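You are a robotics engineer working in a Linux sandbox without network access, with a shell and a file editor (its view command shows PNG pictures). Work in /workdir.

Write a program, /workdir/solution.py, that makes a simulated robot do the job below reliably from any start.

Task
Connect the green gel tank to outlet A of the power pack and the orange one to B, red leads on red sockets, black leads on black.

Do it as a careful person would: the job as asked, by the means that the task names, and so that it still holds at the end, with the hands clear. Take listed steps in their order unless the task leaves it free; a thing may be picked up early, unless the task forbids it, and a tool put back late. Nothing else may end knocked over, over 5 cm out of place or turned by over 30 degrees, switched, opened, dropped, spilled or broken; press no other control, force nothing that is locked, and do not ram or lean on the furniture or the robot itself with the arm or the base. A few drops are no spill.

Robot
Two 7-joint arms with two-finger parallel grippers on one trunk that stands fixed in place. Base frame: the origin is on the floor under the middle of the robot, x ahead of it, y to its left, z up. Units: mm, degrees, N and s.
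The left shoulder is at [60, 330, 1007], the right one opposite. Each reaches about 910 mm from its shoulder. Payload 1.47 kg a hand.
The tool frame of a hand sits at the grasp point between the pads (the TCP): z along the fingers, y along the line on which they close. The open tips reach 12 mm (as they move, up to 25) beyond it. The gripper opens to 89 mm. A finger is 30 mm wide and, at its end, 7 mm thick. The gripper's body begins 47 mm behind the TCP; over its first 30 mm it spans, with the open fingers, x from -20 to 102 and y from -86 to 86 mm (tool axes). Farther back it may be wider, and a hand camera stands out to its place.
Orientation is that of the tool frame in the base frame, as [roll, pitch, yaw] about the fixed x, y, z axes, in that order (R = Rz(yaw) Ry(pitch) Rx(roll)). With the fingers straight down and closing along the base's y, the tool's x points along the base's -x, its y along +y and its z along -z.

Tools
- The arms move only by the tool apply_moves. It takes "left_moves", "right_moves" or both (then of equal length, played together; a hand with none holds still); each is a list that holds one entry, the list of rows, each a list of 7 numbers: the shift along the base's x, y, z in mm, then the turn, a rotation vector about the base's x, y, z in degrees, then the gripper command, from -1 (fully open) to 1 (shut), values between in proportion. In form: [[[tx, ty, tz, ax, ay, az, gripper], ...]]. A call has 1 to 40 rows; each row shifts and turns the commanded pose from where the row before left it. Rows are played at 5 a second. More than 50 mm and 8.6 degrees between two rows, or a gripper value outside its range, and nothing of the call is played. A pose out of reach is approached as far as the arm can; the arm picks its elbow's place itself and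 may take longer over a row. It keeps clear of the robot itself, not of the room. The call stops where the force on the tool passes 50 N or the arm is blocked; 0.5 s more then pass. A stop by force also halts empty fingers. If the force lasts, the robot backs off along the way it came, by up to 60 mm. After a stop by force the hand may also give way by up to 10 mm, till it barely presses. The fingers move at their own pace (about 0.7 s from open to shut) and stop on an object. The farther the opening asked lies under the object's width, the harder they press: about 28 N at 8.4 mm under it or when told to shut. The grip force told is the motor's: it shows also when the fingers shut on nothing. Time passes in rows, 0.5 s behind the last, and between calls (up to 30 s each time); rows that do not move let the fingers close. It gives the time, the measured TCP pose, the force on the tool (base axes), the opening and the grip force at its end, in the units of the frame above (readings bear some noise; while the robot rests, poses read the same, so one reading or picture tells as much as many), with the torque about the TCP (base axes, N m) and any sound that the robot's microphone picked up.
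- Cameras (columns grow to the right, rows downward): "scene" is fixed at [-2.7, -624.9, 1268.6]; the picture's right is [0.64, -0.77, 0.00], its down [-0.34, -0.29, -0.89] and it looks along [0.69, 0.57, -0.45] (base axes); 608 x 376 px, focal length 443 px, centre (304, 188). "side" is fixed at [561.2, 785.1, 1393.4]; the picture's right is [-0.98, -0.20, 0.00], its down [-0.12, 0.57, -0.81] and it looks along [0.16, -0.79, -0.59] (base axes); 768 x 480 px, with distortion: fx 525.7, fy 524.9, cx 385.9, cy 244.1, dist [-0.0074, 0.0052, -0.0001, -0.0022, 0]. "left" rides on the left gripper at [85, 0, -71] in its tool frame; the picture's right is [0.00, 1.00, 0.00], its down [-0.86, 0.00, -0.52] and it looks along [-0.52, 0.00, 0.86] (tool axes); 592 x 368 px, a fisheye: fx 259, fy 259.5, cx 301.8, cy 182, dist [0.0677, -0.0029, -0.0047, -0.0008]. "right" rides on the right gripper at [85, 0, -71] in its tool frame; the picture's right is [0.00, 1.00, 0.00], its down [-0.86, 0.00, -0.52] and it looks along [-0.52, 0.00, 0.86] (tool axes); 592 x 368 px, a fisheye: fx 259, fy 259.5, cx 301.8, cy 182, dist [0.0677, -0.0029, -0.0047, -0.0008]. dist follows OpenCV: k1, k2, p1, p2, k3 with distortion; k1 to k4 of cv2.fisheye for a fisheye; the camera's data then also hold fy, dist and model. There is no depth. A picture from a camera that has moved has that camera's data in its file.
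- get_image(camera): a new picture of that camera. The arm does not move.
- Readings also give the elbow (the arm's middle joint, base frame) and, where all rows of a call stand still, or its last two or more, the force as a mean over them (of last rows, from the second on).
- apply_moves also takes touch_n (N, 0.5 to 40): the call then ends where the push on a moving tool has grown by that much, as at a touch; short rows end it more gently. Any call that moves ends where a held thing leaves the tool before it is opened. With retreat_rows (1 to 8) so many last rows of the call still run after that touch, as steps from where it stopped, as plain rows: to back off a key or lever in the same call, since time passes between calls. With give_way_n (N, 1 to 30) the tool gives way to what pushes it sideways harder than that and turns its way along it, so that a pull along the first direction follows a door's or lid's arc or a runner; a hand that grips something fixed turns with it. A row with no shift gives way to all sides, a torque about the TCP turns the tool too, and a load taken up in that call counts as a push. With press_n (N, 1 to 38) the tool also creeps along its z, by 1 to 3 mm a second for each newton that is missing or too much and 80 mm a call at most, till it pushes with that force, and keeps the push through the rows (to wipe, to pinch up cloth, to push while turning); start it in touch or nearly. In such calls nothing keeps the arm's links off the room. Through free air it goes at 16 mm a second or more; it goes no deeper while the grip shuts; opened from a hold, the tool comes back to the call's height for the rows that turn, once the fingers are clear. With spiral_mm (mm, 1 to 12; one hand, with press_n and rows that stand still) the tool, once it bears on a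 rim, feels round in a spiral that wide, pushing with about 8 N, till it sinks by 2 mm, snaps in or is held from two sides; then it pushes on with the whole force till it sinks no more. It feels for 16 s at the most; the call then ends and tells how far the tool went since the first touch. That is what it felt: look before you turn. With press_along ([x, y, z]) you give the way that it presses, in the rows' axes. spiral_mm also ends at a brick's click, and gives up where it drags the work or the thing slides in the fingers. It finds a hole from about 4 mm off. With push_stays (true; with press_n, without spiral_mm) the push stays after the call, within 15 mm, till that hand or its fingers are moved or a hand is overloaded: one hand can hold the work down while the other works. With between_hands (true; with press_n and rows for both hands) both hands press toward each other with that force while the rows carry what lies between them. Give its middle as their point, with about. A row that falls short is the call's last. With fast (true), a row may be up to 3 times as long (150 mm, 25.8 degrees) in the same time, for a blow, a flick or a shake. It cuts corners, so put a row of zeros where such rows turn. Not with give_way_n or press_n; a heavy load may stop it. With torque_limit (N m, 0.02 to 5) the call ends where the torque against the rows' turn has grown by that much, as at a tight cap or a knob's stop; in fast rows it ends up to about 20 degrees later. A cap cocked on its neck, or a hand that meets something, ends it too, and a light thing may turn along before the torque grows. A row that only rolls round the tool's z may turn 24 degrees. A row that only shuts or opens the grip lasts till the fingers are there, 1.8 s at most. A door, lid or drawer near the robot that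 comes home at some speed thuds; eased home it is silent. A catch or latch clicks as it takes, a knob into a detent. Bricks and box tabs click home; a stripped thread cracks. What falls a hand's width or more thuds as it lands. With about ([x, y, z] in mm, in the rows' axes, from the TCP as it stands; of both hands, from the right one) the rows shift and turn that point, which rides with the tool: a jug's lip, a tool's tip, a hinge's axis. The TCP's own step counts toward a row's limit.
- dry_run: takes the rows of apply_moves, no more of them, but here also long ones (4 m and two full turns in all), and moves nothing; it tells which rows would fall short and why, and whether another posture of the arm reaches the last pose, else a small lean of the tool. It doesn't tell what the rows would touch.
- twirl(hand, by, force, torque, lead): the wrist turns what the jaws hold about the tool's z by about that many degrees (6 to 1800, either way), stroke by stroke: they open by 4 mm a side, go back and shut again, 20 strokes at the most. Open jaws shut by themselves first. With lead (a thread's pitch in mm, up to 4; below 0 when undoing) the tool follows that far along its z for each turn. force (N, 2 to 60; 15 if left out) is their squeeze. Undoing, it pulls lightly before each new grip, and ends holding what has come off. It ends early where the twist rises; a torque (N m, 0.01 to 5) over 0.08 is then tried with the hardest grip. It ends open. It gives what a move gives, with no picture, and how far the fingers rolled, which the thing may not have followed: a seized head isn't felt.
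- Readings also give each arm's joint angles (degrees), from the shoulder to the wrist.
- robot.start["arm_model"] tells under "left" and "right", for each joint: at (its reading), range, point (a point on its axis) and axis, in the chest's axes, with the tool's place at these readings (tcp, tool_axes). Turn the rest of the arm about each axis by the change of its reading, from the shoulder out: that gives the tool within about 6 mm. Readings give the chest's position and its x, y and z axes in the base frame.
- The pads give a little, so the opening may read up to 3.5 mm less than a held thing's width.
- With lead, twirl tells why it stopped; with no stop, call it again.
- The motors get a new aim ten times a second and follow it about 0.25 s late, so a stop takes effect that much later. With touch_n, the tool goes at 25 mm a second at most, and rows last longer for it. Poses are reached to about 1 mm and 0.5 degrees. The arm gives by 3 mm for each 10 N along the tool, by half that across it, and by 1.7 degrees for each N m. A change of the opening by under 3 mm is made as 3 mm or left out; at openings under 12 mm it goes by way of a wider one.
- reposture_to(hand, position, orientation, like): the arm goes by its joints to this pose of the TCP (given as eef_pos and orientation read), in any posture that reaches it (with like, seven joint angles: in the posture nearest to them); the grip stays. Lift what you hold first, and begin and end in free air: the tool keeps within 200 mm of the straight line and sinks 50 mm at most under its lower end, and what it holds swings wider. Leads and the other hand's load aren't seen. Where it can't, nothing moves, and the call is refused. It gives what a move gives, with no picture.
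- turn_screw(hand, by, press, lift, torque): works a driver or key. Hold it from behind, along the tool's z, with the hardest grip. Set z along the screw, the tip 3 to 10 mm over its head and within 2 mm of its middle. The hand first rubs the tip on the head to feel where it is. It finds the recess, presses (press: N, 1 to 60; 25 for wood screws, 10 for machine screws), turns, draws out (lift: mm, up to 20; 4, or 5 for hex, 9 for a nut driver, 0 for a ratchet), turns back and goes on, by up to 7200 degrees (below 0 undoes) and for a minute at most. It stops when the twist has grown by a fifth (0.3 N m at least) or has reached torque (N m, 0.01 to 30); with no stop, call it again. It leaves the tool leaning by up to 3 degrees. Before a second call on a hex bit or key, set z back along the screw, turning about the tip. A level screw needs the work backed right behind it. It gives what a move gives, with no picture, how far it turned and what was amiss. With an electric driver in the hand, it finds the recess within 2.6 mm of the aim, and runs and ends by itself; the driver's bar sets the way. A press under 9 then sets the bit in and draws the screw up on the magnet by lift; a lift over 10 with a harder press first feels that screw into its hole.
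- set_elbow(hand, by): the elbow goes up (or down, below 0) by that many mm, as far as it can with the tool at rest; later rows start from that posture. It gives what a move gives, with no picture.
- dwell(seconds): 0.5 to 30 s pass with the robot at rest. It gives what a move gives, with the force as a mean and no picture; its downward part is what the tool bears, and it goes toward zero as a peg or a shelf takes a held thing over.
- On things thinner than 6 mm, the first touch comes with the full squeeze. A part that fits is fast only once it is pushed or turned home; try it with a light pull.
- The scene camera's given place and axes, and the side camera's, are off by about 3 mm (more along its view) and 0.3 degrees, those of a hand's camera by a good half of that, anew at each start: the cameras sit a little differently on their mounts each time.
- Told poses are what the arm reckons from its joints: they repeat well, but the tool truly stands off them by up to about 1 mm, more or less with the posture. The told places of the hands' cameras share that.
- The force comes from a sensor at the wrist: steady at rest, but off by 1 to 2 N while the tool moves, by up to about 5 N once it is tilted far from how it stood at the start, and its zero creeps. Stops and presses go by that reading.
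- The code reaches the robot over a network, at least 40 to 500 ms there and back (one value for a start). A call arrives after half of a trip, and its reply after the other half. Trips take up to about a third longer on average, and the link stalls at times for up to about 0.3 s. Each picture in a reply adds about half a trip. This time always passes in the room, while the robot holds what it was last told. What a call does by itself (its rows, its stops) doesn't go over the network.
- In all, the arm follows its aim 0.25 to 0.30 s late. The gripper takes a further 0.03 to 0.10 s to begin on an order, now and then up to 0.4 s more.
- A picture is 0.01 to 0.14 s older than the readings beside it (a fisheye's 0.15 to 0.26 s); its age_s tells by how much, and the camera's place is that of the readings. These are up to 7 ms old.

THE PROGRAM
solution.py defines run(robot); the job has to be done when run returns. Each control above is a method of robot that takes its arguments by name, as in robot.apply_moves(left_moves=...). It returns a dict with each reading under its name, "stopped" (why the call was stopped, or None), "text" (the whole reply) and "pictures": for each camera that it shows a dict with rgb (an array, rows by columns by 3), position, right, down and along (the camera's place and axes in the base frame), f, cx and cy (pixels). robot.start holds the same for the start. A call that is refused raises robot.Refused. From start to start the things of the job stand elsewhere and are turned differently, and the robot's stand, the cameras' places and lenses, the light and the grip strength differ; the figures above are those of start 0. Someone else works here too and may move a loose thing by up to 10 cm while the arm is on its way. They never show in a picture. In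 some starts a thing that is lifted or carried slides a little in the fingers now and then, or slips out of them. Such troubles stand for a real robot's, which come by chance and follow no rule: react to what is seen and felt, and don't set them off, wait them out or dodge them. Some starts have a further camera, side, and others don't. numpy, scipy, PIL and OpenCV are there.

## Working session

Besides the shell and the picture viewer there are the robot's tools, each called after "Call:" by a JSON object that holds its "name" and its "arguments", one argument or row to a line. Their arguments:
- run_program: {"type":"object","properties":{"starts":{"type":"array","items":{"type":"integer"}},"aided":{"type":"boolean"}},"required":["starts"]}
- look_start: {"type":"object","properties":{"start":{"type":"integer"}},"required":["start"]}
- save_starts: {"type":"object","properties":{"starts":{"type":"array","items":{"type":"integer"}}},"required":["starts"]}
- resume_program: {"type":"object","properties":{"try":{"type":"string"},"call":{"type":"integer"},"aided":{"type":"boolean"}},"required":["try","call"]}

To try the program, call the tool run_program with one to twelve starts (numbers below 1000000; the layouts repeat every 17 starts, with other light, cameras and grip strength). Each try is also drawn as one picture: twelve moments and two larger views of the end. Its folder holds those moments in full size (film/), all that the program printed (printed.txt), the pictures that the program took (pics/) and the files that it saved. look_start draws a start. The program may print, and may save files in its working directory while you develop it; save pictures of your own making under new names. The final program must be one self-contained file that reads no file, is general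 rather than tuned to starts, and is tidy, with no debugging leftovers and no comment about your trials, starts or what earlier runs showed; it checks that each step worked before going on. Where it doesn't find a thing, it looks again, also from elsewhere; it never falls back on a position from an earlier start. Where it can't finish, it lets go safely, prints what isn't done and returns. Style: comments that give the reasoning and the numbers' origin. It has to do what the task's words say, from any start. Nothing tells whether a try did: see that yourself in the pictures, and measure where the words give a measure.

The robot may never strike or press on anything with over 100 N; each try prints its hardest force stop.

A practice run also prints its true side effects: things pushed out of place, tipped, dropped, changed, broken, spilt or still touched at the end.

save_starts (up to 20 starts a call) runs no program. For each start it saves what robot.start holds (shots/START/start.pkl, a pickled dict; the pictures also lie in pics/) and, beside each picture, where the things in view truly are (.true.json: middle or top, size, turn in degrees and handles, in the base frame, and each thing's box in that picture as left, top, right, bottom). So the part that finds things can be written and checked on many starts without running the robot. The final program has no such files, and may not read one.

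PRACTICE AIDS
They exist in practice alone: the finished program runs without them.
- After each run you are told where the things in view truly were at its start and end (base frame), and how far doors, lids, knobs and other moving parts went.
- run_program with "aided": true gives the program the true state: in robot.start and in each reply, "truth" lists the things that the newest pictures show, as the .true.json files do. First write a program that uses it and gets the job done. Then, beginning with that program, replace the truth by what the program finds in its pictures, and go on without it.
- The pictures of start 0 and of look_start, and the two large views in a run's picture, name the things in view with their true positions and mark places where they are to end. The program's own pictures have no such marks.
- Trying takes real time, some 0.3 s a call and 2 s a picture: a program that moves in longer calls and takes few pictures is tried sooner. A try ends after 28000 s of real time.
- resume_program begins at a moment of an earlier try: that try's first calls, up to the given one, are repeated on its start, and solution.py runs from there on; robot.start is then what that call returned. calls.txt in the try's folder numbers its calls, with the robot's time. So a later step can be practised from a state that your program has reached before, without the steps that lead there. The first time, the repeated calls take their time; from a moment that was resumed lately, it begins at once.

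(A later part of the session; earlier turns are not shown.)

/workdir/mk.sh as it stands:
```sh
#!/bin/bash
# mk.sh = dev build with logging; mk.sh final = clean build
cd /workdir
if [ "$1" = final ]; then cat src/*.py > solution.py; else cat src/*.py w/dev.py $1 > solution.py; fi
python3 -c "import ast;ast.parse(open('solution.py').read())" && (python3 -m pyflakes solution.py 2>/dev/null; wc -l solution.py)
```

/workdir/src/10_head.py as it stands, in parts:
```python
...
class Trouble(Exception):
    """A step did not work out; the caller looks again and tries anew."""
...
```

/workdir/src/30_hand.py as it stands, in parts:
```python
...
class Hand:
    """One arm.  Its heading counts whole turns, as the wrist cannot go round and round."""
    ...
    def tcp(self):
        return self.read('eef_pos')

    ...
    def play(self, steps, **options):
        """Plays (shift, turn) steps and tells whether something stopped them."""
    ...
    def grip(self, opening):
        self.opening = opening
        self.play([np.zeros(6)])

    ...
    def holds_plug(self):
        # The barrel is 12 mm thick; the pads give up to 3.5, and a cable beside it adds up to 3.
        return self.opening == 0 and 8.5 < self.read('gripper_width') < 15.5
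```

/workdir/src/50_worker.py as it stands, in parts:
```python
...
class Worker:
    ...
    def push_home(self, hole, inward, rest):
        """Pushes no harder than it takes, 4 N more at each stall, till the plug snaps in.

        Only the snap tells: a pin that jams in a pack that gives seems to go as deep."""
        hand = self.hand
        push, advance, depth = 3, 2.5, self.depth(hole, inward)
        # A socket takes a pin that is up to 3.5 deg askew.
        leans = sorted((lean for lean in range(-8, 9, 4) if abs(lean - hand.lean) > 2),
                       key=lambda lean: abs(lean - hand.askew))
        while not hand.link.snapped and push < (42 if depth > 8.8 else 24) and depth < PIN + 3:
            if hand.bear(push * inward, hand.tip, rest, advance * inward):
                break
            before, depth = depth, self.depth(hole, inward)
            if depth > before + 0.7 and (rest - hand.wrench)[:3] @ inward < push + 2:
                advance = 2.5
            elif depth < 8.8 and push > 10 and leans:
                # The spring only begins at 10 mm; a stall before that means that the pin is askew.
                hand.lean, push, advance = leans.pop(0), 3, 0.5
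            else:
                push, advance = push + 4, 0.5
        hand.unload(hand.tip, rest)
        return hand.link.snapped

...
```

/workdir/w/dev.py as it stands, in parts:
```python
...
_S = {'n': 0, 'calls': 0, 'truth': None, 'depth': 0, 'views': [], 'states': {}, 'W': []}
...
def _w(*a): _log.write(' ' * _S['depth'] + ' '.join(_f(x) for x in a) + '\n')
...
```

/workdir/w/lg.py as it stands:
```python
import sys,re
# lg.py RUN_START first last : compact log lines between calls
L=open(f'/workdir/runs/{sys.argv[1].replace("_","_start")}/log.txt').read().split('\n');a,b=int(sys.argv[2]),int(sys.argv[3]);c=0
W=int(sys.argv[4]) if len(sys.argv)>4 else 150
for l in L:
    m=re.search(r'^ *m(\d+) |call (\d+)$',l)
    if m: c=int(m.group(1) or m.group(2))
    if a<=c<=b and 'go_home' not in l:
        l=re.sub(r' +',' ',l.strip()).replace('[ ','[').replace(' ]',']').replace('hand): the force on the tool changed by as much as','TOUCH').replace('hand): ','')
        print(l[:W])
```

```bash
cd /workdir && python3 w/lg.py 031_119001 115 195 200 | sed -E 's/ J \[[^]]*\]//; s/ O \[.*\]//' | sed -E 's/^(v[0-9]+ [a-z]+).*/\1/' | grep -v "^m[0-9]* r" | cut -c1-125
```

```text
> approach left (green red True) call 115
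v1 right
= find_pack v1 [718.7 -123.3 834.7] (190 200) -> (0.43 ([724.6 -126.9 834.7] -1.26))
m118 l t254 3 [573. -91.8 931.9] F [0.3 0.1 -0.4] w 10.8
m119 l t260 14 [573.5 -91.2 800.3] F [0.3 -0.2 -0.1] w 10.8
m120 l t262 5 [593.4 -93.1 800.4] F [0.2 -0.1 -0.3] w 10.8
v2 left
held truth centre in tool [-5.8 -0.1 17.5] tilt 97
= find_tip v2 [-31.9 -0.7 19.1] 16 -> (0.16 [-42.7 -0.8 19.1] 15.50)
= find_hole v2 [650.2 -99.2 782.7] [1. -0. 0.] -> (0.55 [650.1 -104.8 778.6] red)
m122 l t263 4 [582.8 -97.4 797.3] F [0.4 0.1 -0.1] w 10.8
v3 left
held truth centre in tool [-6.2 0.1 17.1] tilt 97
= find_tip v3 [-42.7 -0.8 19.1] 16 -> (0.20 [-41.2 -0.3 19.1] 14.25)
= find_hole v3 [650.1 -104.8 778.6] [1. -0. 0.] -> (0.49 [650.1 -105. 778.] red)
< approach (v3 [650.1 -105. 778.])
> enter left v3 [650.1 -105. 778.] [1. -0. 0.] call 123
m124 l t265 4 [598.7 -92.4 794.9] F [0.1 -0.2 -0.3] w 10.8
m125 l t268 24 [616.2 -94. 794.] F [-0.4 -0.3 -0.3] w 10.8 TOUCH
m126 l t270 6 [607.3 -100.5 792.5] F [0.3 0. -0.2] w 10.8
m127 l t271 2 [610.5 -99.5 793.] F [0.5 -0.1 -0.1] w 10.8
m128 l t272 2 [613.6 -100.7 791.9] F [0.2 -0.2 -0.3] w 10.8
m129 l t274 6 [618.8 -99.7 792.6] F [-2.9 1.3 1.2] w 10.8
m130 l t276 3 [622.4 -98.7 796.2] F [-2.5 -1.4 -1.6] w 10.8 lean6
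< enter ([657.1 -106.3 773.8] [0.2 -0.2 -0.3 0. 0. 0.])
> hold_pack right call 130
> push_home left [657.1 -106.3 773.8] [1. -0. 0.] [0.2 -0.2 -0.3 0. 0. 0.] call 135
m136 l t288 3 [622.9 -98.7 796.3] F [-6.3 1.1 1.1] w 10.8 lean6
m137 l t290 3 [623.3 -98.5 795.8] F [-7.3 1.8 0.] w 10.8 lean6
m138 l t291 3 [626.2 -98.5 795.9] F [-5.3 -1.7 -0.6] w 10.8 lean6
m139 l t292 3 [627.5 -98.7 796.] F [-13. 2.6 0.8] w 10.8 lean6
m140 l t294 3 [627.6 -98.6 795.8] F [-9.8 -0.4 -1.3] w 10.8 lean6
m141 l t295 3 [628. -98.7 796.] F [-19.5 1.6 0.] w 10.8 lean6
m142 l t296 3 [628.1 -98.6 795.8] F [-14.5 -2.7 -2.4] w 10.8 lean6
m143 l t297 3 [629.2 -98.2 796.] F [-29.1 3.6 1.8] w 10.8 lean6
m144 l t299 3 [632.3 -96.1 796.1] F [-23.1 0.7 -1.1] w 11.3 lean6
m145 l t300 3 [638.4 -92.4 796.5] F [-29.9 7.3 -1.2] w 11.3 lean6
m146 l t301 5 [638.4 -92.3 796.5] F [7.6 -6.6 -3.4] w 11.3 lean6
m147 l t303 3 [638.4 -92.4 796.5] F [-5. 3.8 0.4] w 11.3 lean6
< push_home False
> release_pack right call 147
m151 l t314 13 [594.8 -91.5 796.4] F [0.5 0. -0.6] w 11.3
m152 l t315 3 [591.1 -99.4 791.9] F [0.2 -0.1 -0.4] w 10.8
v4 left
held truth centre in tool [-5. 0.1 17.5] tilt 91
= find_tip v4 [-41.2 -0.3 19.1] 16 -> (0.15 [-34.4 -0.7 19.1] 10.25)
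= find_hole v4 [657.1 -106.3 773.8] [1. -0. 0.] -> (0.37 [657.3 -98.4 776.] red)
m154 l t316 3 [598.3 -91. 795.] F [0.3 -0.4 -0.4] w 10.8
v5 left
held truth centre in tool [-5. -0.3 17.6] tilt 91
= find_tip v5 [-34.4 -0.7 19.1] 16 -> (0.17 [-34.9 -0.4 19.1] 10.50)
= find_hole v5 [657.3 -98.4 776.] [1. -0. 0.] -> (0.48 [657.3 -98.4 776.1] red)
> enter left v5 [657.3 -98.4 776.1] [1. -0. 0.] call 155
m156 l t318 3 [612.6 -86.5 792.9] F [0.3 -0.1 -0.3] w 10.8
m157 l t320 24 [621.2 -86.8 792.5] F [-0.1 -0.3 -0.4] w 10.8 TOUCH
m158 l t321 5 [612.3 -91.8 795.7] F [0.4 0.1 -0.4] w 10.8
m159 l t322 2 [615.1 -91.8 795.4] F [0.5 0. -0.2] w 10.8
m160 l t323 2 [619.1 -91.7 795.2] F [0.2 0. -0.3] w 10.8
m161 l t325 5 [621.8 -92.1 795.6] F [0.4 0. -0.3] w 10.8 TOUCH
m162 l t326 3 [624.2 -91.4 796.4] F [-1.9 0.2 -0.2] w 10.8
m163 l t327 3 [625.3 -91.9 796.5] F [-5.6 0.5 0.4] w 10.8
< enter ([655.9 -98.1 777.] [0.2 0. -0.3 -0. 0. 0.])
> hold_pack right call 163
> push_home left [655.9 -98.1 777.] [1. -0. 0.] [0.2 0. -0.3 -0. 0. 0.] call 168
m169 l t340 3 [626. -91.7 796.5] F [-8. 2.6 2.1] w 10.8
m170 l t342 3 [626.2 -91.6 796.4] F [-7.5 1. -0.5] w 10.8
m171 l t343 3 [629.1 -91.5 796.4] F [-5.3 -2.1 -1.9] w 10.8
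m172 l t344 3 [629.8 -91.9 796.2] F [-13.4 1.5 0.3] w 10.8
m173 l t345 3 [629. -91.9 795.7] F [-2.3 -0.6 1.1] w 10.8 lean-4
m174 l t347 3 [628.9 -92. 795.6] F [-8.5 3. 1.8] w 11.3 lean-4
m175 l t348 3 [628.9 -92. 795.6] F [-13.9 2.5 1.9] w 11.3 lean-4
m176 l t349 3 [628.9 -91.8 795.5] F [-14.5 0.6 -0.2] w 10.8 lean-4
m177 l t350 3 [628.9 -91.9 795.5] F [-18.1 1.2 0.2] w 11.3 lean-4
m178 l t352 3 [629.1 -92. 795.7] F [-25.6 2.4 1.5] w 11.3 lean-4
m179 l t353 3 [629.4 -92. 795.7] F [-26.6 1.5 -0.5] w 10.8 lean-4
m180 l t354 3 [631. -91.7 796.1] F [-30. 0.5 0.1] w 11.3 lean-4
m181 l t355 3 [634.8 -91.6 796.1] F [-26.7 0.1 -1.] w 11.3 lean-4
m182 l t356 3 [637.8 -91.7 796.5] F [-31.8 2.5 0.5] w 11.3 lean-4 snap
m183 l t358 6 [637.6 -91.5 796.2] F [3.8 -4.4 -2.] w 11.3 lean-4
m184 l t360 3 [637.7 -91.8 796.5] F [-0.7 2.9 1.9] w 11.3 lean-4
< push_home True
m185 l t361 1 [637. -92.5 795.3] F [0.4 -0.3 -0.2] w 22.1 lean-4
> release_pack right call 185
> withdraw left (green red True) call 188
m189 l t370 5 [630.5 -81.2 838.2] F [0.5 -0.1 -0.1] w 22.1
m190 l t375 11 [630.4 -81.5 940.8] F [0.2 0.2 -0.5] w 22.1
= haul left ([630.5 -81.2 940.7] None) -> True
e191 [284.1 229.9 1174.9] [284.1 229.9 1174.9] [630.7 -81.3 941.] [20 46 22 60 -3 68 -146] None
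m192 l t383 33 [550.8 192.1 1031.3] F [0.4 -0.2 -0.1] w 22.1
real 261.86
```

```bash
cd /workdir && python3 w/lg.py 024_119001 203 222 200 | sed -E 's/ J \[[^]]*\]//' | grep -v "^m[0-9]* r" | grep "^m\|push" | cut -c1-125; for r in 024_102001 022_68001; do n=$(grep -n "connect left (green red True)" runs/${r/_/_start}/log.txt | cut -d: -f1); tail -n +$n runs/${r/_/_start}/log.txt | sed -n '/> push_home/,/< push_home/{p;/< push_home/q}' | sed -E 's/ +/ /g; s/ J \[[^]]*\]//' | cut -c1-120; done
```

```text
> push_home left [644.9 -104.1 781.6] [1. -0. 0.] [0.2 -0.2 -0.2 0. 0. 0.] call 207
m208 l t523 3 [621.8 -102.7 803.4] F [-7.9 3.1 1.5] w 11.5 O [11.2 1.1 24.2] [741.9 -131. 863.]
m209 l t524 3 [621.9 -102.8 803.3] F [-7.4 -0.3 0.9] w 11.5 O [11. 0.8 24.8] [741.9 -131. 863.]
m210 l t526 3 [622.3 -102.6 803.] F [-10.7 0.8 -0.4] w 11.5 O [11. 0.9 24.5] [741.9 -131. 863.]
m211 l t527 3 [624.1 -102.6 804.8] F [-3.2 -1.8 -0.7] w 11.5 O [11. 1. 24.4] [741.9 -131. 863.] lean4
m212 l t528 3 [624.1 -102.6 804.8] F [-2.2 -2.6 -2.5] w 11.5 O [10.3 0.7 24.8] [741.9 -131. 863.] lean4
m213 l t529 3 [624.1 -102.5 804.8] F [-3.2 -3.3 -2.5] w 11.5 O [10.6 0.8 25.1] [741.9 -131. 863.] lean4
m214 l t531 3 [622.5 -102.3 800.5] F [-0.7 -2.5 -2.4] w 11.5 O [10.6 0.6 24.7] [741.9 -131. 863.] lean-4
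m215 l t532 3 [624.2 -103. 800.4] F [-5.5 1.4 0.4] w 11.5 O [10.6 0.7 24.6] [741.9 -131. 863.] lean-4
m216 l t533 3 [624.9 -102.6 800.9] F [-6.8 -0.4 -0.1] w 11.5 O [10.7 0.6 24.7] [741.9 -131. 863.] lean-4
m217 l t534 3 [625.2 -102.6 800.7] F [-10.1 -0.2 -0.6] w 11.5 O [11.1 0.9 24.6] [741.9 -131. 863.] lean-4
m218 l t536 3 [626.1 -103.1 800.5] F [-14.5 1.1 -0.2] w 11.5 O [11.3 0.7 24.5] [741.9 -131. 862.7] lean-4
m219 l t537 3 [627.3 -102.6 800.4] F [-20. 1.8 1.4] w 11.5 O [11. 0.8 24.5] [741.9 -131. 862.7] lean-4
m220 l t538 3 [627.4 -103.1 800.5] F [-19.2 0.8 -0.1] w 11.5 O [11.3 0.7 24.4] [741.9 -131. 862.7] lean-4
m221 l t539 3 [630.7 -102.7 800.4] F [-15.8 -2.5 -2.9] w 11.5 O [10.7 0.8 24.7] [741.9 -131. 862.7] lean-4 snap
m222 l t540 3 [630.7 -102.7 800.3] F [2.2 -2.2 -1.4] w 11.5 O [10.6 0.6 25.1] [742. -131. 862.7] lean-4
 > push_home left [ 651.1 -103.8 779.1] [ 1. -0. 0.] [0. 0. 0. 0. 0. 0.] call 132
 m133 l t310 3 [ 624. -102.6 799.7] F [-3. 0.1 0. ] w 11.3 O [11.8 -0.6 24.6] [ 741.4 -134. 862.8] 
 m134 l t312 3 [ 625.3 -102.7 799.9] F [-3.5 -0.7 -0.2] w 11.3 O [11.6 -0.5 24.6] [ 741.4 -134. 862.8] 
 m135 l t313 3 [ 626.9 -102.7 800. ] F [-6.3 1.5 0.6] w 11.3 O [11.5 -0.7 24.5] [ 741.3 -134. 862.8] 
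 m136 l t315 3 [ 627.4 -102.6 799.9] F [-8.3 1.5 1.3] w 11.3 O [12. -0.5 24.1] [ 741.3 -134. 862.8] 
 m137 l t316 3 [ 628.5 -102.6 799.8] F [-8.6 -0.3 -1.1] w 11.3 O [11.9 -0.5 24.4] [ 741.3 -133.9 862.8] 
 m138 l t318 3 [ 631.8 -102.5 799.9] F [-8.7 -1.3 -1.4] w 11.3 O [11.3 -0.7 24.3] [ 741.2 -133.9 862.8] snap
 m139 l t320 3 [ 631.9 -102.5 799.7] F [-0.9 0.3 3.2] w 11.3 O [11.8 -0.4 24.3] [ 741.2 -133.9 862.8] 
 m140 l t322 3 [ 632. -102.6 799.8] F [-1.3 1.1 -1.1] w 11.3 O [11. -0.6 24.7] [ 740.9 -133.9 862.8] 
 < push_home True
 > push_home left [ 652.6 -103.2 778. ] [ 1. -0. 0.] [ 0.2 0.2 -0.4 -0. 0.1 -0. ] call 128
 m129 l t300 3 [ 622.2 -102.9 799.5] F [-3.5 0.8 -0.3] w 11.2 O [11.5 0.7 24.4] [ 740. -136.2 862.3] 
 m130 l t301 3 [ 624.6 -103.4 799.3] F [-3.8 1. 0.1] w 11.2 O [11.4 0.6 24.6] [ 740. -136.2 862.3] 
 m131 l t302 3 [ 625.9 -103.3 799.2] F [-7.2 2.4 1.9] w 11.2 O [11.8 0.6 24.4] [ 740. -136.2 862.3] 
 m132 l t304 3 [ 626.1 -103.2 799.4] F [-7.4 0.7 -0.7] w 11.2 O [11.7 0.6 24.4] [ 739.9 -136.2 862.3] 
 m133 l t305 3 [ 627.1 -103.2 799.2] F [-8.9 -0.2 -0.3] w 11.2 O [11. 0.5 25.9] [ 739.9 -136.3 862.3] 
 m134 l t307 3 [ 629.1 -103.3 799.1] F [-10.7 0.1 -0.5] w 11.2 O [11.2 0.5 25.8] [ 739.9 -136.3 862.3] 
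 m135 l t308 3 [ 631.2 -103. 799.2] F [-11.4 0.2 -0.6] w 11.2 O [11.1 0.4 25.5] [ 739.9 -136.3 862.3] snap
 m136 l t310 3 [ 631.3 -103.1 799.4] F [-0.2 -2.3 -1.3] w 11.2 O [10.1 0.5 26.2] [ 739.9 -136.3 862.3] 
 m137 l t311 3 [ 631.2 -103.3 799.3] F [-3.6 0.9 1. ] w 11.2 O [10.7 0.5 25.9] [ 739.9 -136.2 862.3] 
 < push_home True
```

```bash
cd /workdir && sed -i 's/and depth < PIN + 3:/and depth < PIN + 6:/' src/50_worker.py && grep -h "!!" runs/0{1[5-9],2[0-4]}_*/log.txt 2>/dev/null | sed -E 's/ at [0-9]+.*//; s/^ +//' | sort | uniq -c | sort -rn; grep -l "slipped" runs/*/log.txt
```

```text
     16 !! close_look Trouble('the plug is not where it was seen')
     10 !! haul Trouble('a pose is out of reach')
      8 !! unwind Trouble('reposture_to was refused (it found no way there; nothing moved)')
      8 !! let_go Trouble('a pose is out of reach')
      7 !! pick_up Trouble('the plug sits badly in the fingers')
      5 !! grasp Trouble('there is no room for the fingers at the plug')
      5 !! enter Trouble('the pin met no face beside the socket')
      5 !! approach Trouble('the pin is not seen between the fingers')
      4 !! straddle Trouble('the fingers did not come down beside the plug')
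      3 !! lay_out Trouble('a pose is out of reach')
      3 !! grasp Trouble('the fingers shut on no plug')
      3 !! carry_to_tank Trouble('the lead stays caught')
      3 !! carry_to_tank Trouble('a pose is out of reach')
      3 !! approach Trouble('the socket was not found')
      2 !! spot_plug Trouble('no free black plug was found')
      2 !! enter Trouble('a pose is out of reach')
      1 !! withdraw Trouble('the right arm was stopped: stopped in row 4 (right hand): the arm was blocked (forearm on something outside); the commanded pose is now the measured one')
      1 !! straddle Trouble('a pose is out of reach')
      1 !! lift_off Trouble('the lead stays hooked under the tank')
      1 !! let_go Trouble('the right arm was stopped: stopped in row 3 (right hand): the arm was blocked (forearm on something outside); the commanded pose is now the measured one')
      1 !! haul Trouble('the right arm was stopped: stopped in row 2 (right hand): the arm was blocked (forearm on something outside); the commanded pose is now the measured one')
      1 !! close_look Trouble('two views of the plug do not agree')
      1 !! carry_to_tank Trouble('the tank stood on the lead')
      1 !! carry_to_pack Trouble('a pose is out of reach')
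runs/011_start10/log.txt
runs/011_start13/log.txt
runs/012_start13/log.txt
```

```bash
cd /workdir && for f in runs/011_start10 runs/011_start13 runs/012_start13; do echo $f; grep -B14 -m1 "slipped" $f/log.txt | sed -E 's/ +/ /g; s/ J \[[^]]*\]//' | cut -c1-130; done; python3 - <<'E'
import re,glob
# every moment at which a held plug left the jaws without an order
for f in sorted(glob.glob('/workdir/runs/0*/log.txt')):
    prev={}
    for l in open(f):
        m=re.match(r' *m(\d+) ([lr]) t\S+ (\d+) .* w (\S+)',l)
        if m:
            w=float(m.group(4));p=prev.get(m.group(2))
            if p and 8<p<15.5 and w<7 and int(m.group(3))>1: print(f[14:-8],'m'+m.group(1),p,w)
            prev[m.group(2)]=w
E
```

```text
runs/011_start10
 < close_look ([638.6 322.4 745.4] -37.33 red 1.04 0.00)
 > grasp left ([638.6 322.4 745.4] -37.33 red 1.04 0.00) call 63
 m64 l t132 2 [644.2 318.7 839.7] F [ 0.2 -0.4 0.2] w 21.6 
 m65 l t136 13 [644.3 318.3 779. ] F [0.1 0. 0.4] w 21.6 
 m66 l t138 12 [644.5 318.5 765.6] F [ 0.1 -0.1 0.5] w 21.2 TOUCH 
 m67 l t139 1 [644.5 318.5 765.5] F [0.1 0.1 0.1] w 10.8 
 m68 l t141 6 [644.1 319.1 810.2] F [ 0. 0.2 -0.2] w 10.8 
 v17 left (r [570 154 834] -137 0) (r [640 323 793] -149 80) (b [629 376 746] -86 90) (b [626 421 746] -86 90)
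 held truth centre in tool [-5.1 -0. 17. ] tilt 80
 = find_tip v17 [-35.5 0. 20.7] 9 -> (0.19 [-29. -0.4 20.7])
 < grasp True
 > carry_to_pack left (green red True) call 69
 m70 l t145 15 [764.1 270.5 909.7] F [ 0.2 0.1 -0.2] w 10.8 
 m71 l t150 38 [764.2 269.3 997.2] F [ 0.1 -1.2 -1.6] w 10.8 TOUCH 
 !! carry_to_pack Trouble('the lead caught on something or slipped') at 71 
runs/011_start13
 m79 l t193 13 [564.3 260.5 781.2] F [0.9 0.1 0.1] w 21.4 
 m80 l t196 11 [563.8 256.5 768.6] F [1.3 0. 0.1] w 21.4 TOUCH 
 m81 l t197 2 [563.5 256.2 771.7] F [1. 0. 0.1] w 21.4 
 m82 l t198 1 [564.4 257. 771.8] F [1.1 0.1 0.1] w 15.6 
 m83 l t200 5 [563.4 256.3 767.7] F [0.9 0. 0.3] w 15.2 TOUCH 
 m84 l t201 1 [563.5 256.4 767.8] F [ 1.2 -0.1 0.1] w 11.7 
 m85 l t203 6 [566.4 268.1 811.9] F [ 3.7 -0.9 -1.4] w 11.7 
 v22 left (r [558 263 789] -102 90) (r [563 162 834] -141 1) (b [645 402 746] -120 90) (b [668 441 746] -120 90)
 held truth centre in tool [-6.9 1.4 23.9] tilt 90
 = find_tip v22 [-35.5 0. 22.8] 9 -> (0.20 [-35.7 -0.2 22.8])
 < grasp True
 > carry_to_pack left (green red True) call 86
 m87 l t208 14 [758.5 283.1 909.5] F [-1.5 -0.3 -3.2] w 11.7 
 m88 l t212 39 [757.9 283.4 997.6] F [ 0.1 0.3 -1.1] w 11.7 TOUCH 
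 !! carry_to_pack Trouble('the lead caught on something or slipped') at 88 
runs/012_start13
 > grasp left ([567.6 302.4 747.3] -12.90 red 1.01 0.00 -2.74) call 28
 m29 l t73 5 [578.3 299.1 841.2] F [ 0.3 0.4 -0.3] w 21.4 
 m30 l t76 13 [575.7 301.4 779.8] F [ 0.1 0.3 -0.1] w 21.4 
 m31 l t79 10 [575.1 300.6 766.3] F [-0.2 0.4 0. ] w 21.4 TOUCH 
 m32 l t80 1 [575.3 300.6 766.3] F [ 0.1 0.3 -0.1] w 12.1 
 m33 l t82 7 [591.9 296. 810.3] F [ 0. 0.5 -0.4] w 12.1 
 v13 left (r [557 256 746] -103 90) (r [584 297 790] -103 89) (b [645 402 746] -120 90) (b [668 441 746] -120 90)
 held truth centre in tool [-6.6 1.9 20.4] tilt 89
 = find_tip v13 [-35.5 0. 19.8] 9 -> (0.15 [-33.3 -0.1 19.8] 8.25)
 < grasp True
 > carry_to_tank left (green red False) call 34
 m35 l t87 15 [644.6 225.1 960.1] F [-1.2 0.4 -1.4] w 12.1 
 PEEK [644.6 225.1 960.1] (r [555 250 746] -103 90) (r [651 228 940] -63 47) (b [645 402 746] -120 90) (b [668 441 746] -120 90)
 m37 l t92 27 [ 644.8 224.9 1057.1] F [-0.7 0.4 -2.9] w 12.1 TOUCH 
 !! carry_to_tank Trouble('the lead caught on something or slipped') at 37 
014_start728140 m141 11.2 0.0
022_start68013 m354 9.7 0.0
024_start102002 m81 12.0 0.0
```

```bash
cd /workdir && cat > w/drop.py <<'E'

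# ---- practice only: lets the plug fall once on the way to a tank and once on the way to the pack
_D = {'n': None}
_run0 = _run
def _run(robot):
    rng = np.random.default_rng(int(abs(robot.start['left_eef_pos'][0] * 977 + robot.start['pictures']['left']['position'][1] * 7919 + robot.start['pictures']['left']['rgb'][::40, ::40].sum())))
    for name, most in (('carry_to_tank', 5), ('carry_to_pack', 6)):
        def patch_(name=name, most=most):
            fn, left = getattr(Worker, name), [int(rng.integers(4))]
            def g(self, socket):
                _D['n'] = int(rng.integers(1, most)) if left[0] == 0 else None
                left[0] -= 1
                try: return fn(self, socket)
                finally: _D['n'] = None
            setattr(Worker, name, g)
        patch_()
    tr = Hand.travel
    def t(self, way, step, **o):
        r = tr(self, way, step, **o)
        if _D['n'] is not None and self.holds_plug():
            _D['n'] -= 1
            if _D['n'] == 0:
                _D['n'] = None; _w('!! DROP Trouble("dropped at %s") at' % self.tcp.astype(int), _S['calls'])
                self.grip(30); self.play([np.zeros(6)] * 3); self.grip(0)
                raise Trouble('the plug has slipped out')
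        return r
    Hand.travel = t
    _run0(robot)
E
./mk.sh w/drop.py; rm -rf w/src_032; cp -r src w/src_032
```

```text
1600 solution.py
```

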